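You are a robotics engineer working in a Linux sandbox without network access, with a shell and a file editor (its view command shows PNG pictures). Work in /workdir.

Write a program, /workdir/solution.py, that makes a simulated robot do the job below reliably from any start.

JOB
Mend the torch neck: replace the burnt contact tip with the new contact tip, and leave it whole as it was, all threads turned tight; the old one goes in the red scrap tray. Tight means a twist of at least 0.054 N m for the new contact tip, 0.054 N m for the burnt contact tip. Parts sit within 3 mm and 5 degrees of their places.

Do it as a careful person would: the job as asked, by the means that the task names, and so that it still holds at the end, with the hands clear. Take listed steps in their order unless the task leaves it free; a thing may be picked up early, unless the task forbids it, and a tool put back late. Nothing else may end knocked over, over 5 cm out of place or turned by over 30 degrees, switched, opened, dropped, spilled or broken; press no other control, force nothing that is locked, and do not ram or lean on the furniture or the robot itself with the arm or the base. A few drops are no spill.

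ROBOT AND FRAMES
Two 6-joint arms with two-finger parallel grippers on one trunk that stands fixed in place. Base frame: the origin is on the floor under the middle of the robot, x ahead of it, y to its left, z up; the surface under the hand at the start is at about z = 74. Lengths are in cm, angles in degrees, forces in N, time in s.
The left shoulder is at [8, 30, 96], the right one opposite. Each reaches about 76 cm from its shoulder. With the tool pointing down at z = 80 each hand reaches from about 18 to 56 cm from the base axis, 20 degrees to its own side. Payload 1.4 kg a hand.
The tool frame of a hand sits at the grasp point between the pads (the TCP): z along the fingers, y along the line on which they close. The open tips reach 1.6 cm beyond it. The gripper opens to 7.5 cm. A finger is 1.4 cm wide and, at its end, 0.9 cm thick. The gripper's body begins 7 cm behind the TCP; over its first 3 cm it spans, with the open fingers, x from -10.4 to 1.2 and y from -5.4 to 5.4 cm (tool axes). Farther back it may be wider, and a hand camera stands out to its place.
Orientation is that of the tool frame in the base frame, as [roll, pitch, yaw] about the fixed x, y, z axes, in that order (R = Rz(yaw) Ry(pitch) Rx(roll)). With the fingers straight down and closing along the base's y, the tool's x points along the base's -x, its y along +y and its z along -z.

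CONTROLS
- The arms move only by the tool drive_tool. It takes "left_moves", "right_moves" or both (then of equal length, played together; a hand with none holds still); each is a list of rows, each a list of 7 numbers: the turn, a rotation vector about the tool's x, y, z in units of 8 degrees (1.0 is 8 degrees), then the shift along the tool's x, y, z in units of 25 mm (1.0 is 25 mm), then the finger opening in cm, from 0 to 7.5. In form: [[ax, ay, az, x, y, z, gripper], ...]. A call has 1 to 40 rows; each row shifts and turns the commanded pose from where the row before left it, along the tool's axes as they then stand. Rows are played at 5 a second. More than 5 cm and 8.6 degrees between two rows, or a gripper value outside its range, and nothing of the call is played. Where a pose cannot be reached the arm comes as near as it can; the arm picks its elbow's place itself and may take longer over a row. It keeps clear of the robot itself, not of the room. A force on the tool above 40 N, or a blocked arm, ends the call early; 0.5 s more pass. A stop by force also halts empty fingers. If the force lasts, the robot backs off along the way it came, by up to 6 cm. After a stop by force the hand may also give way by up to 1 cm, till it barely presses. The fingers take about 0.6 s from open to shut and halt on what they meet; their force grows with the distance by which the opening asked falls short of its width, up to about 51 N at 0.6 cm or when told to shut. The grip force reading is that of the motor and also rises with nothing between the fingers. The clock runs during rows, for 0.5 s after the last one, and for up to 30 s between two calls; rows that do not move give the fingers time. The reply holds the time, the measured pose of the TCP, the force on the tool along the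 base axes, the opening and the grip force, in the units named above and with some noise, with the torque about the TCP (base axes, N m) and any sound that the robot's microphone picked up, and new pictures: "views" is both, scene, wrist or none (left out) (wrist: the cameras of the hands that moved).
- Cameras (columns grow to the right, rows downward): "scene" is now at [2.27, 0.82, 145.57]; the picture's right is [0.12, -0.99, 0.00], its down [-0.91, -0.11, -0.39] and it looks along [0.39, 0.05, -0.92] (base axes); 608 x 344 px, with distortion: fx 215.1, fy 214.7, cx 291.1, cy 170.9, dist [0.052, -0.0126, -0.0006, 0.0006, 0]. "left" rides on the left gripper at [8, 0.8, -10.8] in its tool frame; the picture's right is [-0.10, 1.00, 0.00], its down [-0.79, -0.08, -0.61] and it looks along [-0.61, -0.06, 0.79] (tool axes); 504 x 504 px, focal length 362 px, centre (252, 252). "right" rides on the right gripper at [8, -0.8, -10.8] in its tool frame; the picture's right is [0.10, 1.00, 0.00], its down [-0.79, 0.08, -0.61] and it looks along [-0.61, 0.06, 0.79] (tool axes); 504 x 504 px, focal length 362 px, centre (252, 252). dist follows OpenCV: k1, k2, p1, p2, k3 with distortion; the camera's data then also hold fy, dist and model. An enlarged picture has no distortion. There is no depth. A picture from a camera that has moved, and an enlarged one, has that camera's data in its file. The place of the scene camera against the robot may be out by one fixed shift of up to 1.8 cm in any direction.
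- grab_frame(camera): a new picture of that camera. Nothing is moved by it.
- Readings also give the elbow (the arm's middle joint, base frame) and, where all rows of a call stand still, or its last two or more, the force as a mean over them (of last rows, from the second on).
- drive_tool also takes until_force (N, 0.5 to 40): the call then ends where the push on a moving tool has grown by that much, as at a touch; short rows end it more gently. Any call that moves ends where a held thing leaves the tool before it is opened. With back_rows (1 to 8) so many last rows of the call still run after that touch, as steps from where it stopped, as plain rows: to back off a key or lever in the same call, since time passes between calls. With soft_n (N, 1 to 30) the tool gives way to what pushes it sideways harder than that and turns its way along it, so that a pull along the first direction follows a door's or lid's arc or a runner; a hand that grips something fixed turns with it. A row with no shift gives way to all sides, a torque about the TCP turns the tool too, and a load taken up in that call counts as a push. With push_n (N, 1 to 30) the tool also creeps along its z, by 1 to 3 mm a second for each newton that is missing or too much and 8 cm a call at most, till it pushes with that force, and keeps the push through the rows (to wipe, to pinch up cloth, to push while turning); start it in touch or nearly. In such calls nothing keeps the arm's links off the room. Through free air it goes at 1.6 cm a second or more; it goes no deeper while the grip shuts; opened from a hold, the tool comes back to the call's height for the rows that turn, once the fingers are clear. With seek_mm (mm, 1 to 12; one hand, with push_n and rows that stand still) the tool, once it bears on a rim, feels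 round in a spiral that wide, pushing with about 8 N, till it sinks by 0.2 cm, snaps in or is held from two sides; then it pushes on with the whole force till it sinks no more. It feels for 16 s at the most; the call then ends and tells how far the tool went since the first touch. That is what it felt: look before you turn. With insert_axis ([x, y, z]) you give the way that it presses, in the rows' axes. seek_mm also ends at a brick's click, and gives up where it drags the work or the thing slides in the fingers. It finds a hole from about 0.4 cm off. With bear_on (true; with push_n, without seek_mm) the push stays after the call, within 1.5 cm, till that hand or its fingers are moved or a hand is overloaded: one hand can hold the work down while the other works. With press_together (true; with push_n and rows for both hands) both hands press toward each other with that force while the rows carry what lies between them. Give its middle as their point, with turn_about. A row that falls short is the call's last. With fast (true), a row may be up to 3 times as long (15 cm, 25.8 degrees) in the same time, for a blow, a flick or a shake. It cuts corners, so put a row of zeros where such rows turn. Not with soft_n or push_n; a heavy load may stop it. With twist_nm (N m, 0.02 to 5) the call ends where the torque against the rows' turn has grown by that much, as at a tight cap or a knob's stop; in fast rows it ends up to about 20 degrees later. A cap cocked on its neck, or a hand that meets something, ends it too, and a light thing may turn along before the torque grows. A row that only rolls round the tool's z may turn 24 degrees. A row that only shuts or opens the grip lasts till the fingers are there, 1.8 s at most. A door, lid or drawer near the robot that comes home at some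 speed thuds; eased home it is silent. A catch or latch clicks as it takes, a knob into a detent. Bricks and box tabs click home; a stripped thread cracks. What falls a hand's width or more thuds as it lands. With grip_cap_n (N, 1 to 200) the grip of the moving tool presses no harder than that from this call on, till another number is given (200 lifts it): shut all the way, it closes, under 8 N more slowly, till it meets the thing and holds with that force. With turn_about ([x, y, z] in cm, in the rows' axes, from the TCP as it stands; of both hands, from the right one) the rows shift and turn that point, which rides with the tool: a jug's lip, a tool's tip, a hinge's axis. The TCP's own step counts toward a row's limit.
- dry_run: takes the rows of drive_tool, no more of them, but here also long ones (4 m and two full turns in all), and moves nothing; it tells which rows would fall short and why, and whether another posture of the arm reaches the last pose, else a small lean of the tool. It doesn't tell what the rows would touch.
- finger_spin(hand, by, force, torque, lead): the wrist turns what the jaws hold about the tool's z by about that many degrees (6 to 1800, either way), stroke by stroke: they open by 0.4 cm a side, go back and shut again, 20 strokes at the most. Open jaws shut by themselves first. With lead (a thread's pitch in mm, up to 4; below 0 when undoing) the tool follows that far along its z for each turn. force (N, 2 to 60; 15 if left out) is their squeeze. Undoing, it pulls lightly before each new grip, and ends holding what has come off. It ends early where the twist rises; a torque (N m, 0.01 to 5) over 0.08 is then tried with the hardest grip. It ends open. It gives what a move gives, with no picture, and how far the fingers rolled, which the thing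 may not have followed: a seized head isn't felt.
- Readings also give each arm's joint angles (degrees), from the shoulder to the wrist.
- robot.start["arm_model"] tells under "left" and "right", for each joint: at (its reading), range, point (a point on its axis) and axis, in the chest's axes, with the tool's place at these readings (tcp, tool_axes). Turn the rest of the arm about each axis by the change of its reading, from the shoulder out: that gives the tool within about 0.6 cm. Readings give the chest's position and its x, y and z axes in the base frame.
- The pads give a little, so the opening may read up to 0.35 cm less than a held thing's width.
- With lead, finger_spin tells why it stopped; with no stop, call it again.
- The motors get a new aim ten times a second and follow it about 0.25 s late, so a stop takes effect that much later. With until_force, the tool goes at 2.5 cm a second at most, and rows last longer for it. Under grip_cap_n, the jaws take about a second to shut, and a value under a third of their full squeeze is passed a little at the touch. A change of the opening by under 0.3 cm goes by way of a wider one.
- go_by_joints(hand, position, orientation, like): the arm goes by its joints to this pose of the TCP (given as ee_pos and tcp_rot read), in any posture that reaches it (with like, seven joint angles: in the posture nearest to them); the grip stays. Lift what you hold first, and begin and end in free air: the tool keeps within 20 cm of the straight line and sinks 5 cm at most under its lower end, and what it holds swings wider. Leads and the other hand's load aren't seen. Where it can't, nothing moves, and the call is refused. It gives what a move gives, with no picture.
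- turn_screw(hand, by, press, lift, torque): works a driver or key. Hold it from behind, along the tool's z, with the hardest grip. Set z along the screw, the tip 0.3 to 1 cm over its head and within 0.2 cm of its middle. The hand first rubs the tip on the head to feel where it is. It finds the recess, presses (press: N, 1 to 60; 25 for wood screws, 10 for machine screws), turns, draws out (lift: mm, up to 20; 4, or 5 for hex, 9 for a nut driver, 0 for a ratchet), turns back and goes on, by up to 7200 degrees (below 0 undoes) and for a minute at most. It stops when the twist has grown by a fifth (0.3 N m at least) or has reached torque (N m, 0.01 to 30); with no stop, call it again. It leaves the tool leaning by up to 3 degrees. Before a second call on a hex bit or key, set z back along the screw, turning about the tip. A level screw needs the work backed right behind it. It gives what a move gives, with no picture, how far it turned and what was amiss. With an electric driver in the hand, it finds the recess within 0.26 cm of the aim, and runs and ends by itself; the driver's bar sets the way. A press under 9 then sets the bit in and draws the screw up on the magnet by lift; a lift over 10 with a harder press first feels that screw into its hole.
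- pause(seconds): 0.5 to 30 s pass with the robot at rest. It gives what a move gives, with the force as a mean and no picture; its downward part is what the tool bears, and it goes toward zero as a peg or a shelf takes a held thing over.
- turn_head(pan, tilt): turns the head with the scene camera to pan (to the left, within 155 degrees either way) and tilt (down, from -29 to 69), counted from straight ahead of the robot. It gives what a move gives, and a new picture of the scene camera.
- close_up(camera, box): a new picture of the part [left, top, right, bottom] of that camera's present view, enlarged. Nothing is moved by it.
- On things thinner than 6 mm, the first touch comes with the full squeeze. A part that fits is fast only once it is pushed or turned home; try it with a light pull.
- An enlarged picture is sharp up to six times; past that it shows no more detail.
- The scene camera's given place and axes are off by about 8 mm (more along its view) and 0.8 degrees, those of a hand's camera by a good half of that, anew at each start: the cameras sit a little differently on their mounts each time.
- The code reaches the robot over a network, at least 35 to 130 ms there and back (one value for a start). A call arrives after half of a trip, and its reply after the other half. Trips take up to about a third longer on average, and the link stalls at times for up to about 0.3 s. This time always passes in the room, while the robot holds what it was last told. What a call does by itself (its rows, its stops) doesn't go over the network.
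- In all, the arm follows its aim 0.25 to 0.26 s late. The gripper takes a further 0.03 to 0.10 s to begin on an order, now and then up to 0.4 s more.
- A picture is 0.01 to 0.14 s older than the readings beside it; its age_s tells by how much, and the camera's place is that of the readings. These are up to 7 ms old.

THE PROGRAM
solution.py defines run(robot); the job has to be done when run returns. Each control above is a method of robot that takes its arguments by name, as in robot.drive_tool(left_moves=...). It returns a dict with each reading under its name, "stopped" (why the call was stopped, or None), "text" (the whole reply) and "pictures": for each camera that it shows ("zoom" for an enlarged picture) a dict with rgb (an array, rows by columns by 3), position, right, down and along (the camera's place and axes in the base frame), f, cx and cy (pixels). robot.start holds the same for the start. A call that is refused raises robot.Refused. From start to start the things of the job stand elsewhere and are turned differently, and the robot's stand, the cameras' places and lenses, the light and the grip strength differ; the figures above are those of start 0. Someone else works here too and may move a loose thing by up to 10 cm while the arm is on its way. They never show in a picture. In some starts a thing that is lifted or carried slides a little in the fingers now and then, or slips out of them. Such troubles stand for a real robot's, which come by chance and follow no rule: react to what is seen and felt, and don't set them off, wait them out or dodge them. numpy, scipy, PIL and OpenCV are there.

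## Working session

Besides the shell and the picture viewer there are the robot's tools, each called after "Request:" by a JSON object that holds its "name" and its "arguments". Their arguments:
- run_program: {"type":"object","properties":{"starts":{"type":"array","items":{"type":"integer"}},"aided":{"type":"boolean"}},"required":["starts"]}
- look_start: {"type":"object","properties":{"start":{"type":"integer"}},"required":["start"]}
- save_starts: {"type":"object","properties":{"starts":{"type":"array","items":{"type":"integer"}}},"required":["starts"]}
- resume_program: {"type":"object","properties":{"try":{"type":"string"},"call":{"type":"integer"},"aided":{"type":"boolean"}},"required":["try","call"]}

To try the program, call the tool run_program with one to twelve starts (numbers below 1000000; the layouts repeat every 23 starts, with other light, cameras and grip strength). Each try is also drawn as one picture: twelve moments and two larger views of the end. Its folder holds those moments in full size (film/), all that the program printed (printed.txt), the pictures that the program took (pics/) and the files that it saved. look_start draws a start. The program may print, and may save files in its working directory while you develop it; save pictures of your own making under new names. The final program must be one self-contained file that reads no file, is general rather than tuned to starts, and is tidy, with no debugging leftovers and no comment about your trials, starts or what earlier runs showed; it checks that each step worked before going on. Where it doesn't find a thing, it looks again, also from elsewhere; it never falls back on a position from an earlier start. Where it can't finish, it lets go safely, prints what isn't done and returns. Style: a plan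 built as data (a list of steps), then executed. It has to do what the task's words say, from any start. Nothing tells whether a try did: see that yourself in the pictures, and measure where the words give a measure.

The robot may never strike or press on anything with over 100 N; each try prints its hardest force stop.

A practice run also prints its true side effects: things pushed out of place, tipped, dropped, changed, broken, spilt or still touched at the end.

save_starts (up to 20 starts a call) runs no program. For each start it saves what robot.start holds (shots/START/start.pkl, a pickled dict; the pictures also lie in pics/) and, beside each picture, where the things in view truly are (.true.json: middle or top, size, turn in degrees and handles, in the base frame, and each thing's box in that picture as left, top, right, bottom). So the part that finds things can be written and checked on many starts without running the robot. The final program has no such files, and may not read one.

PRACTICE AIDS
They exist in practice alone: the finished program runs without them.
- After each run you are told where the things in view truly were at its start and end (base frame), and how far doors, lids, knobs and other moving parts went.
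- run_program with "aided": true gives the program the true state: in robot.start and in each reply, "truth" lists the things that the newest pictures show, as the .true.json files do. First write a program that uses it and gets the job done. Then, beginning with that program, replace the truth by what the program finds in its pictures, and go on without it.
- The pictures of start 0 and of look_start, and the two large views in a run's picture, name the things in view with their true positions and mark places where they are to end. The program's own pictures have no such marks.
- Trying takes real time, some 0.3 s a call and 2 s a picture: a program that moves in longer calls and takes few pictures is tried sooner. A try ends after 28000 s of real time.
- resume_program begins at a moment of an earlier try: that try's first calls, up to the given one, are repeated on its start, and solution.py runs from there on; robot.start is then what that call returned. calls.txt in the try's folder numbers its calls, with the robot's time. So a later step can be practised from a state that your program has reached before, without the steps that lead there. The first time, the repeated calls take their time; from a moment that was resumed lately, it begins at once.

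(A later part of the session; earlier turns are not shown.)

```bash
cd /workdir; sed -n 1,380p src/f_job.py
```

```text
# ---------------------------------------------------------------- the job

STROKE = 120            # degrees by which one stroke turns a tip
MOST_STROKES = 30
SCREW_GRIP = 4.4        # the height at which the fingers turn a tip
STROKE_RISE = 0.04      # how far a tip travels in one stroke
CLUTCH_GRIP = 40        # N: the pads slip on a tip well above the twist that is asked, and spare the thread
TIGHT_TWIST = 0.054     # N m
PECKS = (0, 0, -0.12, 0.12, -0.24, 0.24, 0, -0.36, 0.36, -0.18, 0.18, 0)    # shifts along the camera's ray, for a search
ATTEMPTS = 10


class Job:
    """The steps of the job, and what has been done of it."""

    def __init__(self, robot):
        self.robot, self.bench = robot, Bench()
        self.hands = [Hand(robot, side, self.bench) for side in ("left", "right")]
        self.hand = self.box = self.picture = self.dark_at_first = None
        self.cramped = None    # a part that can't be seen or gripped where it is
        self.serving = {}      # which holds are known to serve at the neck, with the bench as it is now
        self.offers = 0        # how often the held part has been brought to the neck
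        self.pans = itertools.cycle([0, 25, -25])
        self.thread = 0        # degrees that it took to undo the burnt tip
        self.scrapped = self.tight = self.closed = False

    # -- looking over the bench

    def overview(self):
        """A picture of the bench from the head, with both hands out of its way."""
        for hand in self.hands:
            hand.rest()
        picture = self.robot.close_up(camera="scene", box=self.box)["pictures"]["zoom"]
        self.picture = dict(picture, camera=camera_pose(picture), cast=colour_cast(picture["rgb"]))
        note("overview", picture=self.picture)
        return self.picture

    def look_round(self):
        bench = self.bench
        view = self.robot.turn_head(pan=next(self.pans), tilt=58)["pictures"]["scene"]
        corners = [(x, y, TABLE) for x in (18, 76) for y in (-42, 42)]
        corners = np.clip(pixel(view, apply(np.linalg.inv(camera_pose(view)), corners)), 0, view["rgb"].shape[1::-1])
        self.box = np.r_[corners.min(0), corners.max(0)].astype(int).tolist()
        picture = self.overview()
        if not bench.find_neck(picture):
            raise Trouble("the torch neck is not to be seen")
        if not bench.find_tray(picture):
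            raise Trouble("the scrap tray is not to be seen")
        self.dark_at_first = cv2.dilate(sooty(picture), np.ones((3, 3), np.uint8))
        bench.nozzle.place, bench.burnt.place = Sighting(bench.neck, UP), Sighting(bench.neck + SEAT_HEIGHT * UP, UP)
        self.survey(picture)
        others = [bench.tray[:3, 3]] + ([bench.new.middle()] if bench.new.place else [])
        self.hand = min(self.hands, key=lambda hand: max(hand.reach(bench.neck) + 12, *map(hand.reach, others)))

    def survey(self, picture=None):
        """Bring what is known of the loose things up to date."""
        bench, picture = self.bench, picture or self.overview()
        bench.find_leaflet(picture)
        bench.find_tray(picture)
        self.serving = {}
        for part in bench.parts:
            if bench.on_neck(part) or (part is bench.burnt and self.scrapped) or (self.hand and self.hand.part is part):
                continue
            colour = part.colour(picture) * (1 - self.dark_at_first if part is bench.burnt else 1)
            part.likely = [guesses[0] for guesses in bench.candidates(part, picture, colour)[:3]]
            if part.likely and part.likely[0].quality > 0.65:
                part.place = part.likely[0]
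            note("survey", name=part.name, likely=[(p.origin, p.axis, round(p.quality, 2)) for p in part.likely])

    def search(self, part):
        """Look for a part with the hand camera: wherever the head sees something like it, then all round the neck."""
        hand, neck = self.hand, self.bench.neck
        across = heading(hand.bearing(neck) + 90)
        points = [place.at(part.shape.middle) for place in dict.fromkeys(part.likely + [part.place]) if place is not None]
        looks = [(point, 0) for point in points] + list(itertools.product(points[:1], (-75, 75)))
        looks += [(neck + aside * across, offset) for offset, aside in
                  ((-70, 0), (70, 0), (0, 0), (0, 15), (0, -15), (-70, -14), (70, 14))]
        best = None
        for point, offset in looks:
            yaw = hand.bearing(point) + offset
            if not any(hand.look_from(point + rise * UP - 9 * heading(yaw), yaw, 0) for rise in (9, 14, 19)):
                continue
            found = hand.examine(part, neck, 40)
            if found is not None and (best is None or found.quality > best.quality):
                best = found
                if best.quality > CLEAR_VIEW:
                    break
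        part.place = best
        if best is None:
            self.cramped = part
            raise Trouble("the %s is not to be seen" % part.name)

    def look_at_neck(self):
        """See whether a part that has been lost sits on the neck."""
        bench, hand = self.bench, self.hand
        lost = [part for part in bench.parts if part.place is None and part is not hand.part]
        lost = [part for part in lost if not (part is bench.burnt and self.scrapped)]
        if not lost or hand.part is not None or not hand.calibrated:
            return
        yaw = hand.bearing(bench.neck)
        if not hand.look_from(bench.neck + 11 * UP - 4 * heading(yaw), yaw, 15):
            return
        hand.fingers(7.5)
        for part in lost:
            place = Sighting(bench.neck + UP * (0 if part is bench.nozzle else SEAT_HEIGHT), UP)
            found = hand.sight(part.shape, part.colour, place, 1.2, 4)
            if found is not None and np.linalg.norm(found.origin - place.origin) < 1.2:
                part.place = place

    # -- fetching and putting down

    def use(self, hand):
        if hand is not self.hand:
            self.hand.rest()
            self.hand = hand
        if not hand.calibrated:
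            hand.calibrate()

    def yaws_at_neck(self, hand, part, hold):
        """The span of yaws in which the hand can fit a part that it holds so, or None. A tip needs room for a stroke;
        the nozzle goes back turned as it was, unless that is far off the arm's bearing."""
        if lean_of(hold) < -30:    # the part would hide the holder from the camera
            return None
        neck, opening = self.bench.neck, 2 * part.shape.radius
        if part is self.bench.nozzle:
            aside = wrapped(hand.gripped_at - part.turned - hand.bearing(upright(hold, neck, 0)[:3, 3]))
            heights, span, aside = (0, 8), 0, aside if abs(aside) < 50 else 0
        else:
            heights, span, aside = (SEAT_HEIGHT + 0.4, 6), STROKE, 0
        yaws = hand.widest_turn(lambda yaw: [upright(hold, neck + h * UP, yaw) for h in heights], span, opening, aside)
        return yaws if yaws and yaws[1] - yaws[0] >= span / 3 else None

    def serves(self, hand, part, hold):
        """Whether the hand could take a part, held so, to where it has to go."""
        if part is self.bench.burnt:
            reaches = [other.reach(self.bench.tray[:3, 3]) for other in self.hands]
            return hand.reach(self.bench.tray[:3, 3]) <= max(50, min(reaches))
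        if self.bench.on_neck(part):
            return True
        key = hand, part, round(lean_of(hold) / 3)
        if key not in self.serving:
            self.serving[key] = self.yaws_at_neck(hand, part, hold) is not None
        return self.serving[key]

    def grips(self, part, skip):
        """The grips (hand, yaw, lean) within reach that touch only the parts in `skip`, the best first,
        each with whether it serves."""
        grips = [(cost + (hand is not self.hand) * (1 if hand.calibrated else 2.5), hand, yaw, lean)
                 for hand in self.hands for cost, yaw, lean in hand.grips(part, skip)]
        for _, hand, yaw, lean in sorted(grips, key=lambda grip: grip[0]):
            tool = grip_pose(part, yaw, lean)
            if all(hand.solve(t, margin=4) is not None for t in (tool, backed(tool, HOVER), hand.lifted(part, tool))):
                yield (hand, yaw, lean), self.serves(hand, part, part.place.moved(np.linalg.inv(tool)))

    def choose_grip(self, part):
        """The hand, yaw and lean with which a part is best picked up, or None. If need be, a finger may brush a loose tip."""
        for skip in ([part], [part, self.bench.burnt, self.bench.new]):
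            fallback = None
            for grip, serves in self.grips(part, skip):
                if serves:
                    note("grip", name=part.name, hand=grip[0].side, yaw=round(wrapped(grip[1] - grip[0].bearing(part.middle()))), lean=grip[2])
                    return grip
                fallback = fallback or grip
            if fallback is not None:
                note("grip", name=part.name, fallback=fallback[0].side, yaw=round(wrapped(fallback[1] - fallback[0].bearing(part.middle()))), lean=fallback[2])
                return fallback
        return None

    def handy(self, part, place):
        """Whether there would be a grip that serves if the held part came to rest at a place, or a little askew of it."""
        def works(degrees):
            part.place = place.moved(swung(np.eye(4), place.at(part.shape.middle), UP * math.radians(degrees)))
            found = any(serves for _, serves in self.grips(part, [part]))
            part.place = None
            return found
        return works(0) if place.standing() else works(-10) and works(10)

    def hover_at(self, part):
        """Bring open fingers before a part, following it if it is not where it was. Returns the grip that is meant."""
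        bench, seen = self.bench, self.bench.on_neck(part)
        for _ in range(5):
            if not seen:
                self.survey()
                if part.place is None or part.doubted:
                    self.search(part)
            if part is bench.burnt and bench.in_tray(part.middle()):
                raise Trouble("the burnt tip is in the scrap tray already")
            part.doubted, guess, grip = True, part.place, self.choose_grip(part)
            if not bench.on_neck(part) and (grip is None or len(part.tried) > 2):
                self.cramped = part
            if grip is None or self.cramped is part:
                raise Trouble("there is no way to grip the %s where it is" % part.name)
            hand, yaw, lean = grip
            self.use(hand)
            part.tried.append(grip)
            hand.fingers(2 * part.shape.radius + 2.2, grip_cap_n=200)
            hand.go(backed(grip_pose(part, yaw, lean), HOVER))
            if bench.on_neck(part):
                part.place = hand.sight(part.shape, part.colour, guess, 2.5, 3)
                if part.place is None:
                    raise Trouble("the %s is not to be seen on the neck" % part.name)
            else:
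                part.place = hand.examine(part, part.middle(), 12)
            seen = part.place is not None
            if seen and np.linalg.norm(part.place.origin - guess.origin) < 1.5 and angle(part.place.axis, guess.axis) < 15:
                return grip
            note("ELSEWHERE", name=part.name, guess=guess.origin, found=part.place and part.place.origin)
            part.tried.pop()
        raise Trouble("the %s is not where it seems to be" % part.name)

    def fetch(self, part):
        """Have a part in the fingers, wherever it is now."""
        if self.hand.part is part:
            return
        if self.hand.part is not None:
            self.put_down()
        hand, yaw, lean = self.hover_at(part)
        hand.close_in(part, yaw, lean)
        tool = hand.tool()
        target = hand.lifted(part, tool)
        if self.bench.on_neck(part) and not hand.pull(4.8, 1.2):
            raise Trouble("the %s does not come off" % part.name)
        part.place = None
        hand.slide(shifted(tool, UP * max(2.0, (hand.tool() - tool)[2, 3] + 0.5)), 0.5)
        hand.slide(target, 0.6)
        hand.feel()
        part.doubted, part.tried = False, []

    def choose_drag(self, part):
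        """The hand, tool pose, opening and shift with which a part is best slid into the open, or None."""
        bench = self.bench
        middle, bare = part.middle(), bench.bare(self.picture)

        def gaps(shift):
            return bench.distances(np.linspace(middle, middle + shift, 11), [part])

        def cost(shift):
            point = middle + shift
            free = min(bare[tuple(cell_of(point))] + 2, gaps(shift)[-1] + 1, 0.7 * np.linalg.norm((point - bench.neck)[:2]), 7)
            return 0.1 * np.linalg.norm(shift) + 0.2 * max(abs(self.hand.reach(point) - 37) - 7, 0) - free
        shifts = [far * heading(yaw) for far in (4, 7, 10, 13) for yaw in range(0, 360, 20)]
        shifts = [shift for shift in shifts if (np.diff(np.minimum(gaps(shift), part.shape.length / 2 + 1)) > -0.1).all()]
        shifts.sort(key=cost)
        pinches = [(price + (hand is not self.hand), hand, tool, opening)
                   for hand in self.hands for price, tool, opening in hand.pinches(part)]
        ways = ((hand, tool, opening, shift) for _, hand, tool, opening in sorted(pinches, key=lambda pinch: pinch[0])
                if all(hand.solve(shifted(tool, rise * UP)) is not None for rise in (0, HOVER))
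                for shift in shifts[:15] if hand.can_slide(part, tool, opening, shift))
        return next(ways, None)

    def drag(self, part):
        """Get any hold on a part and slide it into the open; whether there was a way to."""
        self.search(part)
        way = self.choose_drag(part)
        if way is None:
            return False
        hand, tool, opening, shift = way
        note("drag", name=part.name, hand=hand.side, middle=part.middle(), shift=shift, opening=round(opening, 1), z=tool[:3, 2], y=tool[:3, 1], axis=part.place.axis)
        self.use(hand)
        hand.fingers(opening, grip_cap_n=15)
        hand.go(shifted(tool, HOVER * UP))
        hand.anchor()
        hand.slide(shifted(tool, 0.5 * UP), 0.5)
        hand.settle(tool, HELD, (0.25, 0.2, 0.12, 2.5, 4), 4)
        hand.fingers(0, 8)
        if hand.opening < 0.5:
            raise Trouble("the fingers did not close on the %s" % part.name)
        hand.slide(shifted(tool, shift + 0.15 * UP), 0.4)
        part.place = part.place.moved(shifted(np.eye(4), shift))
        hand.let_go()
        return True

    def put_down(self, avoid=()):
        """Stand or lay the held part on a bare piece of the bench, out of the way of what is still to be done
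        and so that it can be gripped anew. A part that can't be stood up is best laid across the arm's bearing."""
        bench, hand, part = self.bench, self.hand, self.hand.part
        lean, aside = lean_of(hand.hold), 0
        if not -29 < lean < 54:
            lean, aside = lean - math.copysign(90, lean), 80
        needed = [np.full(3, np.inf), *avoid]
        if bench.new.place is not None and not bench.on_neck(bench.new):
            grip = self.choose_grip(bench.new)
            tools = [backed(grip_pose(bench.new, *grip[1:]), back) for back in (0, HOVER)] if grip else []
            needed += [point for tool in tools for point in apply(tool, hand_points(3.4)) if point[2] < TABLE + 9]
        needed, bare = np.array(needed), bench.bare(self.picture)

        def cost(point):
            away = np.linalg.norm((needed - point)[:, :2], axis=1).min()
            free = min(bare[tuple(cell_of(point))], bench.distances(point[None] + UP)[0], 6.5)
            stretch = max(abs(hand.reach(point) - 37) - 7, 0)
            return 0.3 * np.linalg.norm((point - bench.neck)[:2]) + 0.2 * stretch - free - min(away, 5)
        floor = bench.neck - NECK_HEIGHT * UP
        points = [floor + far * heading(yaw) for far in range(6, 23, 2) for yaw in range(0, 360, 12)]
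        points = [point for point in sorted(points, key=cost)[:60] if bare[tuple(cell_of(point))] > 3]
        ways = ((point, *way) for point in points for way in hand.ways_down(point, [lean], HOVER + 2, aside))
        first = next(ways, None)
        if first is None:
            raise Trouble("there is no room on the bench for the %s" % part.name)
        ways = itertools.islice(itertools.chain([first], ways), 150)
        point, yaw, lean = next((way for way in ways if self.handy(part, hand.hold.moved(hand.laid(*way)))), first)
        note("put_down", point=point, yaw=round(yaw - hand.bearing(point)), lean=round(lean), bare=round(bare[tuple(cell_of(point))], 1), first=point is first[0])
        hand.go(shifted(hand.laid(point, yaw, lean), 4 * UP))
        hand.feel()
        if part is not bench.burnt and hand.check_hold():
            lean += wrapped(4 * (lean_of(hand.hold) - lean)) / 4
        target = hand.laid(point, yaw, lean)
        hand.anchor()
        hand.slide(shifted(target, UP), 0.7)
        hand.slide(shifted(target, -0.7 * UP), 0.25)
        note("down", rest=(hand.tool() - target)[:3, 3], force=hand.force)
        hand.feel()
        part.place = hand.hold.moved(hand.tool())
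        part.turned += hand.yaw() - hand.gripped_at
        hand.let_go()

    # -- turning a tip

    def reach_for_tip(self, way):
        """Bring the open fingers round the tip on the neck. Returns the pose at which a stroke begins, and its turn."""
        hand, neck = self.hand, self.bench.neck
        best = None
        for lean in (15, 22, 30, 38):
            yaws = hand.widest_turn(lambda yaw: [tool_pose(neck + h * UP, yaw, lean, HELD) for h in (SCREW_GRIP, 9)], STROKE, 3.0)
            if yaws and (best is None or yaws[1] - yaws[0] > best[2] - best[1] + 1):
                best = lean, *yaws
            if best and best[2] - best[1] > STROKE - 1:
                break
        if best is None or best[2] - best[1] < STROKE / 3:
            raise Trouble("the %s hand can't turn round the neck" % hand.side)
        lean, low, high = best
        start = tool_pose(neck + SCREW_GRIP * UP, low if way > 0 else high, lean, HELD)
        hand.fingers(3.2)
        hand.go(shifted(start, 4.5 * UP))
        hand.anchor()
        if hand.sight(HOLDER, brass, Sighting(neck, UP), 0.8, 2) is None:
            raise Trouble("the tip's holder is not to be seen")
        hand.slide(start, 0.6)
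        note("strokes", lean=lean, low=low - hand.bearing(neck), high=high - hand.bearing(neck))
        return start, way * (high - low)

    def stroke(self, part, start, degrees, grip):
        """Grip the tip on the neck and turn it once. Returns the twist that the hand feels at the end."""
        hand = self.hand
        if hand.settle(start, HELD, (0.15, 0.2, 0.2, 1.5, 6)) > 3:
            raise Trouble("the fingers can't be brought round the %s" % part.name)
        hand.fingers(0, 4 if grip > 100 else 7, grip_cap_n=grip)
        if hand.opening < 0.5:
            part.place = None
        hand.check_grip(part)
        start = shifted(start, UP * (apply(hand.tool(), HELD) - apply(start, HELD)))
        path = hand.arc(start, self.bench.neck, degrees, STROKE_RISE * degrees / STROKE)
        aims = hand.led(path)
        hand.send(aims + aims[-1:] * 2)
        twist = -math.copysign(1, degrees) * hand.moment[2]
        note("stroke", twist=twist, lag=(hand.q - hand.aim).round(1), force=hand.force, moment=hand.moment, at=apply(hand.tool(), HELD) - self.bench.neck, o=hand.opening)
        hand.send(path[-1:])
        return twist

    def stroke_back(self, start, degrees):
        hand, neck = self.hand, self.bench.neck
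        hand.fingers(3.0, 3)
        hand.follow(hand.arc(swung(start, neck, UP * math.radians(degrees)), neck, -degrees))

    def height_on_neck(self, part, expected):
        """How high the foot of a part on the neck is, measured against the neck itself; None if it is not there."""
        hand, neck = self.hand, self.bench.neck
        found = hand.sight(part.shape, part.colour, Sighting(neck + expected * UP, UP), 0.8, 2)
        if found is None:
            return None
        eye, middle = hand.camera()[:3, 3], found.at(part.shape.middle)
        holder = None if part is self.bench.nozzle else hand.sight(HOLDER, brass, Sighting(neck, UP), 0.8, 2)
        base = neck + HOLDER.middle * UP if holder is None else holder.at(HOLDER.middle)
        far = np.linalg.norm((neck - eye)[:2])
        levels = [eye[2] + (p - eye)[2] * far / np.linalg.norm((p - eye)[:2]) for p in (middle, base)]
        height = levels[0] - part.shape.middle - levels[1] + HOLDER.middle
        note("height", name=part.name, height=height, plain=found.origin - neck)
        return height if np.linalg.norm((middle - base)[:2]) < 0.7 else None
```

```bash
cd /workdir; sed -n 381,710p src/f_job.py; cat src/z_dev.py src/z_lay.py src/z_drop.py src/head.py
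```

```text
    # -- fitting a part to the neck

    def mouth(self):
        """Where the hand camera sees the middle of the holder's top; if that is out of view, a tip in it tells."""
        neck, marks = self.bench.neck, [(HOLDER, brass, 0)] + [(TIP, copper, SEAT_HEIGHT)] * self.tight
        for shape, colour, height in marks:
            found = self.hand.sight(shape, colour, Sighting(neck + height * UP, UP), 0.8, 1.5)
            if found is not None and np.linalg.norm(found.origin - neck - height * UP) < 1.2:
                return found.at(shape.middle) + (MOUTH_HEIGHT - height - shape.middle) * UP
        raise Trouble("the tip's holder is not to be seen")

    def line_up(self, yaw, height):
        """Hold the part upright with its foot at a height over the holder's top. Returns the middle of that top."""
        hand, tolerance = self.hand, (0.2, 0.2, 0.3, 2, 8)
        for _ in range(3):
            if not hand.check_hold():
                raise Trouble("the %s can't be made out in the fingers" % hand.part.name)
            mouth = self.mouth()
            target = upright(hand.hold, mouth + height * UP, yaw)
            miss = np.abs(hand.miss(target, hand.hold.origin, tolerance)[0]).max()
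            if miss > 2.5:
                hand.slide(target, 0.4)
            if hand.settle(target, hand.hold.origin, tolerance) < 1.3 and miss < 2.5:
                break
        return mouth

    def peck(self, aim, yaw, depth):
        """Lower the held part onto a point, aiming `depth` below it. Returns the tool's pose before that."""
        hand, foot = self.hand, self.hand.hold.origin
        way, step = hand.shoulder_way(foot)
        over = hand.tool(hand.trace([upright(hand.hold, aim, yaw)])[0] + 0.6 * step)
        hand.settle(over, foot, (0.06, 0.06, 0.25, 1.2, 8), 8, way)
        over = hand.tool()
        hand.bob(foot, aim[2] - depth)
        hand.feel()
        return over

    def feel_in(self, yaw, depth, sunk, aside):
        """Peck at the holder's top till the held part's foot goes `sunk` deeper than it does on the rim; a first
        peck `aside` gauges that rim. Returns the point at which the foot went in."""
        hand = self.hand
        mouth = self.line_up(yaw, 0.8)
        aim, rests = mouth + aside * heading(yaw + 90), []
        for shift in PECKS:
            over = self.peck(aim, yaw, depth)
            level = apply(hand.tool(), hand.hold.origin)[2]
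            rim = np.median([apply(tool, hand.hold.origin)[2] for tool in rests] or [mouth[2] - 0.25])
            note("peck", aim=aim - mouth, foot=apply(hand.tool(), hand.hold.origin) - mouth, rim=round(rim - mouth[2], 2), force=hand.force)
            if level < rim - sunk and (rests or not aside):
                return aim
            rests.append(hand.tool())
            hand.check_hold()
            # A picture tells little along the camera's ray; that the foot rests on the rim makes up for it.
            foot = apply(hand.tool(), hand.hold.origin)
            off, along = foot - self.mouth(), unit(foot - hand.camera()[:3, 3])
            note("off", seen=off, along=along)
            if off[2] < -sunk - 0.08 and np.linalg.norm(off[:2]) < 0.2:    # a part that slides in the fingers spoils the gauge
                return aim
            off -= along * off[2] * along[2] / (along[2] ** 2 + 0.07)
            start = apply(over, hand.hold.origin)
            aim = start + hand.shoulder_way(hand.hold.origin)[0] * (mouth - start)[2]
            aim[:2] += shift * unit(along[:2]) - off[:2]
            hand.bob(hand.hold.origin, foot[2] + 0.75)
        raise Trouble("the %s does not go over the holder's top" % hand.part.name)

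    def bring_to_neck(self, part, height):
        """Fetch a part and hold it over the neck. Returns the span of yaws that is open to the hand."""
        self.offers = self.offers + 1 if self.hand.part is part else 1
        self.fetch(part)
        hand = self.hand
        yaws = self.yaws_at_neck(hand, part, hand.hold) if hand.check_hold() and self.offers <= 3 else None
        if yaws is None:
            self.put_down()
            raise Trouble("the %s has to be gripped anew" % part.name)
        hand.go(upright(hand.hold, self.bench.neck + height * UP, yaws[1]))
        hand.anchor()
        return yaws

    # -- the steps

    def calibrate(self):
        self.hand.calibrate()

    def take_nozzle_off(self):
        self.fetch(self.bench.nozzle)
        self.hand.check_hold()
        self.put_down()

    def make_room(self):
        """Drag the cramped part into the open; failing that, move the nozzle, which may hide or block it."""
        part, nozzle = self.cramped, self.bench.nozzle
        self.cramped, part.tried = None, []
        if part.place is not None and self.drag(part):
            return
        if part is not nozzle and nozzle.place is not None and not self.bench.on_neck(nozzle):
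            before = nozzle.middle()
            if part.place is None or np.linalg.norm(part.middle() - before) < 12:
                self.fetch(nozzle)
                self.hand.check_hold()
                self.put_down([before] + ([] if part.place is None else [part.middle()]))

    def unscrew(self):
        hand, burnt = self.hand, self.bench.burnt
        start, degrees = self.reach_for_tip(1)
        for _ in range(MOST_STROKES):
            self.stroke(burnt, start, degrees, 200)
            self.thread += degrees
            tool = hand.tool()
            if hand.comes_free():
                hold = Sighting(self.bench.neck + (MOUTH_HEIGHT - 0.3) * UP, UP).moved(np.linalg.inv(tool))
                hand.part, hand.hold, burnt.place = burnt, hold, None
                hand.slide(shifted(tool, 3.5 * UP), 0.5)
                return hand.feel()
            self.stroke_back(start, degrees)
        raise Trouble("the burnt tip does not come loose")

    def scrap(self):
        bench, burnt = self.bench, self.bench.burnt
        if self.hand.part is not burnt:
            self.scrapped = burnt.place is not None and bench.in_tray(burnt.middle())
            if self.scrapped:
                return
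            self.fetch(burnt)
        hand = self.hand
        for _ in range(2):
            tray, target = bench.tray, self.way_into_tray()
            if np.abs(hand.miss(shifted(target, HOVER * UP), HELD, (1.2, 1.2, 1.2, 5, 10))[0]).max() > 1:
                hand.go(shifted(target, HOVER * UP))
                self.look_at_tray()
        hand.anchor()
        for height in (4, 0):
            if np.linalg.norm((bench.tray - tray)[:3, 3]) > 1.5:
                raise Trouble("the scrap tray has moved")
            hand.slide(shifted(target, height * UP), 0.6)
            self.look_at_tray()
        if not bench.in_tray(apply(hand.tool(), hand.hold.at(burnt.shape.middle)), margin=1.5):
            raise Trouble("the scrap tray has moved")
        hand.let_go(HOVER)
        picture = hand.snap()
        note("hand", arm=hand, picture=picture)
        bench.find_tray(picture)
        self.scrapped = any(bench.in_tray(guesses[0].at(burnt.shape.middle)) for guesses in bench.candidates(burnt, picture))
        if not self.scrapped:
            self.survey()
            self.scrapped = burnt.place is None or bench.in_tray(burnt.middle())

    def way_into_tray(self):
        """The tool pose in which the held part is let go, as near the middle of the tray's floor as can be."""
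        hand = self.hand
        for across, height, along in itertools.product((0, -1.3, 1.3), (0.3, 1.5), (0, -2.5, 2.5)):
            point = apply(self.bench.tray, [along, across, TRAY_FLOOR + height])
            way = next(hand.ways_down(point, [15, -8, 0, 8, 22, 30, 38, 45, 52], HOVER), None)
            if way is not None:
                note("tray_way", along=along, height=height, yaw=round(way[0] - hand.bearing(point)), lean=way[1])
                return hand.laid(point, *way)
        self.put_down()
        raise Trouble("the scrap tray is out of the %s hand's reach" % hand.side)

    def look_at_tray(self):
        self.hand.feel()
        if not self.bench.find_tray(self.hand.snap()):
            picture = self.robot.close_up(camera="scene", box=self.box)["pictures"]["zoom"]
            if not self.bench.find_tray(dict(picture, camera=camera_pose(picture), cast=self.picture["cast"])):
                raise Trouble("the scrap tray is not to be seen")

    def start_tip(self):
        new = self.bench.new
        low, high = self.bring_to_neck(new, 5.5)
        hand = self.hand
        for _ in range(3):
            self.feel_in(high, depth=0.7, sunk=0.14, aside=0.45)
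            hand.anchor()
            hand.follow(hand.arc(shifted(hand.tool(), -0.35 * UP), self.bench.neck, low - high, -STROKE_RISE))
            note("turned", foot=apply(hand.tool(), hand.hold.origin) - self.bench.neck, force=hand.force)
            hand.feel()
            if not hand.comes_free():
                break
            hand.slide(shifted(hand.tool(), 1.5 * UP), 0.4)
            hand.feel()
            hand.go(upright(hand.hold, self.bench.neck + 5 * UP, high))
        else:
            raise Trouble("the new tip does not take the thread")
        new.place = Sighting(self.bench.neck + SEAT_HEIGHT * UP, UP)
        hand.let_go(4)
        if self.height_on_neck(new, MOUTH_HEIGHT - 0.4) is None:
            new.place = None
            raise Trouble("the new tip did not stay in the holder")

    def tighten(self):
        """Turn till the tip sits on its shoulder and the pads slip on it against more than the twist that is asked."""
        hand, new = self.hand, self.bench.new
        start, degrees = self.reach_for_tip(-1)
        twists = []
        for count in range(1, MOST_STROKES):
            twists.append(self.stroke(new, start, degrees, CLUTCH_GRIP))
            self.stroke_back(start, degrees)
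            if count * abs(degrees) > self.thread and count > 2 and min(twists[-2:]) > TIGHT_TWIST + 0.04:
                height = self.height_on_neck(new, SEAT_HEIGHT)
                if height is not None and height < SEAT_HEIGHT + 0.2:
                    self.tight = True
                    return hand.let_go()
        raise Trouble("the new tip does not come tight")

    def set_nozzle(self):
        """Set the nozzle over the holder. A hand that holds it from the side is too soft to push it home, and lets go."""
        nozzle = self.bench.nozzle
        yaw = self.bring_to_neck(nozzle, 8)[1]
        hand = self.hand
        hand.slide(upright(hand.hold, self.line_up(yaw, 4.1) + 0.9 * UP, yaw), 0.4)
        foot = self.feel_in(yaw, depth=1.4, sunk=0.5, aside=0) + (LOOSE_HEIGHT - MOUTH_HEIGHT) * UP
        nozzle.place = Sighting(foot, UP)
        if lean_of(hand.hold) > 48:
            hand.slide(upright(hand.hold, foot + 0.4 * UP, yaw), 0.25)
            hand.let_go(HOVER)

    def push_nozzle(self):
        bench, nozzle = self.bench, self.bench.nozzle
        if self.hand.part is not nozzle:
            hand, yaw, lean = self.hover_at(nozzle)
            hand.close_in(nozzle, yaw, lean)
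        hand, home = self.hand, np.r_[nozzle.place.origin[:2], bench.neck[2]]
        aims = hand.led(hand.line(upright(hand.hold, home, hand.yaw()), 0.25))
        aims += [aims[-1] + force * hand.per_newton(hand.hold.origin) for force in range(2, 33, 2)]
        snapped = False
        for first in range(0, len(aims), 2):
            hand.send(aims[first:first + 2])
            note("push", foot=apply(hand.tool(), hand.hold.origin) - home, force=hand.force, tilt=np.degrees(hand.hold.moved(hand.tool()).axis[:2]))
            if snapped or hand.force[2] > 32:
                break
            snapped = "snap" in hand.reply["text"] and (apply(hand.tool(), hand.hold.origin) - home)[2] < 0.6
        hand.anchor()
        if hand.comes_free():
            raise Trouble("the nozzle does not snap on")
        nozzle.place = Sighting(bench.neck, UP)
        hand.let_go(HOVER)
        height = self.height_on_neck(nozzle, 0)
        if height is None or height > (0.25 if snapped else 0.12):
            raise Trouble("the nozzle is not home")
        self.closed = True

    def withdraw(self):
        for hand in self.hands:
            hand.rest()

    # -- after trouble

    def recover(self):
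        """Get the hand clear, keeping only a part that is loose in it, and look at the bench anew."""
        hand = self.hand
        if hand is None:
            return
        hand.read(self.robot.pause(seconds=1.0))
        hand.anchor()
        part = hand.part
        if part is not None and hand.opening > 0.5:
            part.place = hand.hold.moved(hand.tool())
            if not self.bench.on_neck(part) or hand.comes_free():
                level = self.bench.neck[2] + 8 if self.bench.on_neck(part) else TABLE + 5
                lift = max(0, level - part.place.origin[2])
                part.place = None
                return hand.slide(shifted(hand.tool(), lift * UP), 0.5)
        elif part is not None:
            part.place = hand.part = None
        if hand.grip < 1 or hand.clearance(hand.q) < 2:
            hand.let_go(4)
        self.look_at_neck()
        self.survey()


Step = collections.namedtuple("Step", "name act done")
PLAN = [
    Step("find the torch neck and the scrap tray", Job.look_round, lambda job: job.hand is not None),
    Step("calibrate the hand on the neck", Job.calibrate, lambda job: job.hand.calibrated),
    Step("take the nozzle off", Job.take_nozzle_off,
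         lambda job: job.tight or not (job.bench.on_neck(job.bench.nozzle) or job.hand.part is job.bench.nozzle)),
    Step("make room to grip a cramped part", Job.make_room, lambda job: job.cramped is None),
    Step("unscrew the burnt tip", Job.unscrew, lambda job: not job.bench.on_neck(job.bench.burnt)),
    Step("put the burnt tip in the scrap tray", Job.scrap, lambda job: job.scrapped),
    Step("start the new tip in its thread", Job.start_tip, lambda job: job.bench.on_neck(job.bench.new)),
    Step("screw the new tip tight", Job.tighten, lambda job: job.tight),
    Step("set the nozzle on the neck", Job.set_nozzle, lambda job: job.bench.on_neck(job.bench.nozzle)),
    Step("push the nozzle home", Job.push_nozzle, lambda job: job.closed),
    Step("draw the hands clear", Job.withdraw, lambda job: all(hand.resting() for hand in job.hands)),
]
# What is left to do when a step of the plan can't be finished.
RETREAT = [
    Step("put down what the hand holds", Job.put_down, lambda job: job.hand is None or job.hand.part is None),
    PLAN[-1],
]


def attempt(job, act):
    """Whether an action went through; whatever stops it, the hand must not be left where it is."""
    try:
        act(job)
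    except Exception as trouble:
        print("Trouble:", trouble)
        note("TROUBLE", what=trouble if isinstance(trouble, Trouble) else "CRASH " + traceback.format_exc())
        return False
    return True


def carry_out(job, plan):
    """Keep taking the first step that is not done. Returns whether all of them got done."""
    tries = collections.Counter()
    while True:
        step = next((step for step in plan if not step.done(job)), None)
        if step is None:
            return True
        tries[step] += 1
        if tries[step] > ATTEMPTS:
            return False
        note("STEP", name=step.name)
        if not attempt(job, step.act):
            attempt(job, Job.recover)


def run(robot):
    job = Job(robot)
    if carry_out(job, PLAN):
        print("Done: the new tip is tight, the nozzle is on, and the burnt tip is in the scrap tray.")
    else:
        carry_out(job, RETREAT)
        print("Not done:", "; ".join(step.name for step in PLAN if job.hand is None or not step.done(job)))


_run = run
def run(robot):
    try: _run(Spy(robot))
    finally: dump()


# dev set-up: the first time the nozzle is put down, it is tilted before the fingers open, so that it comes to lie
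import random as _random
_let_go, _laid = Hand.let_go, []
def _tilted(self, back=5.0):
    if self.part is self.bench.nozzle and not _laid:
        _laid.append(1)
        rng = _random.Random(repr(self.robot.start["left_ee_pos"]))
        tool, foot = self.tool(), apply(self.tool(), self.hold.origin)
        for yaw in rng.sample(range(0, 360, 20), 18):
            target = shifted(swung(tool, foot, heading(yaw) * math.radians(33)), 0.75 * UP)
            if self.solve(target, self.q) is not None and self.room(target, 4.7, [self.part]) > 0.6:
                self.anchor(); self.slide(shifted(tool, 0.75 * UP), 0.5); self.slide(target, 0.5)
                self.fingers(7.0); log("HOOK tilted", yaw)
                break
    return _let_go(self, back)
Hand.let_go = _tilted


# dev hook: let a part fall in the middle of a carry
import random as _random, hashlib as _hash
_H = {}
def _arm_hook(robot):
    rng = _random.Random(_hash.md5(repr((robot.start["left_ee_pos"], robot.start["right_ee_pos"], SALT)).encode()).hexdigest())
    _H.update(rng=rng, name=rng.choice(NAMES), skip=0, left=1)
    if _H["name"] == "nozzle": _H["skip"] = rng.choice([0, 1])
    log("HOOK plan", _H["name"], _H["skip"])
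_travel = Hand.travel
def _hooked(self, goal):
    if self.part is not None and self.part.name == _H["name"] and _H["left"]:
        if _H["skip"]:
            _H["skip"] -= 1
        else:
            _H["left"] -= 1
            follow = self.follow
            def cut(path):
                del self.follow
                near = [i + 1 for i, q in enumerate(path) if np.linalg.norm((self.tool(q)[:3, 3] - self.bench.neck)[:2]) < 4.5]
                k = _H["rng"].choice(near) if near and NEAR else _H["rng"].randrange(1, len(path) + 1)
                aims = self.led(path)[:k]
                grips = [0.0] * len(aims); grips[-1] = 4.0
                self.send(aims + aims[-1:] * 2, grips + [4.0, 4.0])
                self.fingers(0, 5)
                log("HOOK dropped", self.part.name, k, len(path), self.tool()[:3, 3])
                self.feel()
            self.follow = cut
    return _travel(self, goal)
Hand.travel = _hooked
_run2 = run
def run(robot):
    _arm_hook(robot); _run2(robot)
SALT, NAMES, NEAR = 2, ["nozzle", "burnt tip", "new tip", "new tip"], False
"""Replace the burnt contact tip of a torch neck with the new one.

The job is the list PLAN at the end of this file. Each of its steps has an action and a test of whether it is done;
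run() always takes the first step that is not done, so that after a slip or a miss it goes on from where things are.

The head camera finds the things on the bench. The hand camera, once calibrated on the neck, fits models of the
turned parts to its pictures, and the joints are nudged against their friction till the part is where it should be.
Lengths are in cm, angles in degrees unless radians are named, and forces in N.
"""
```

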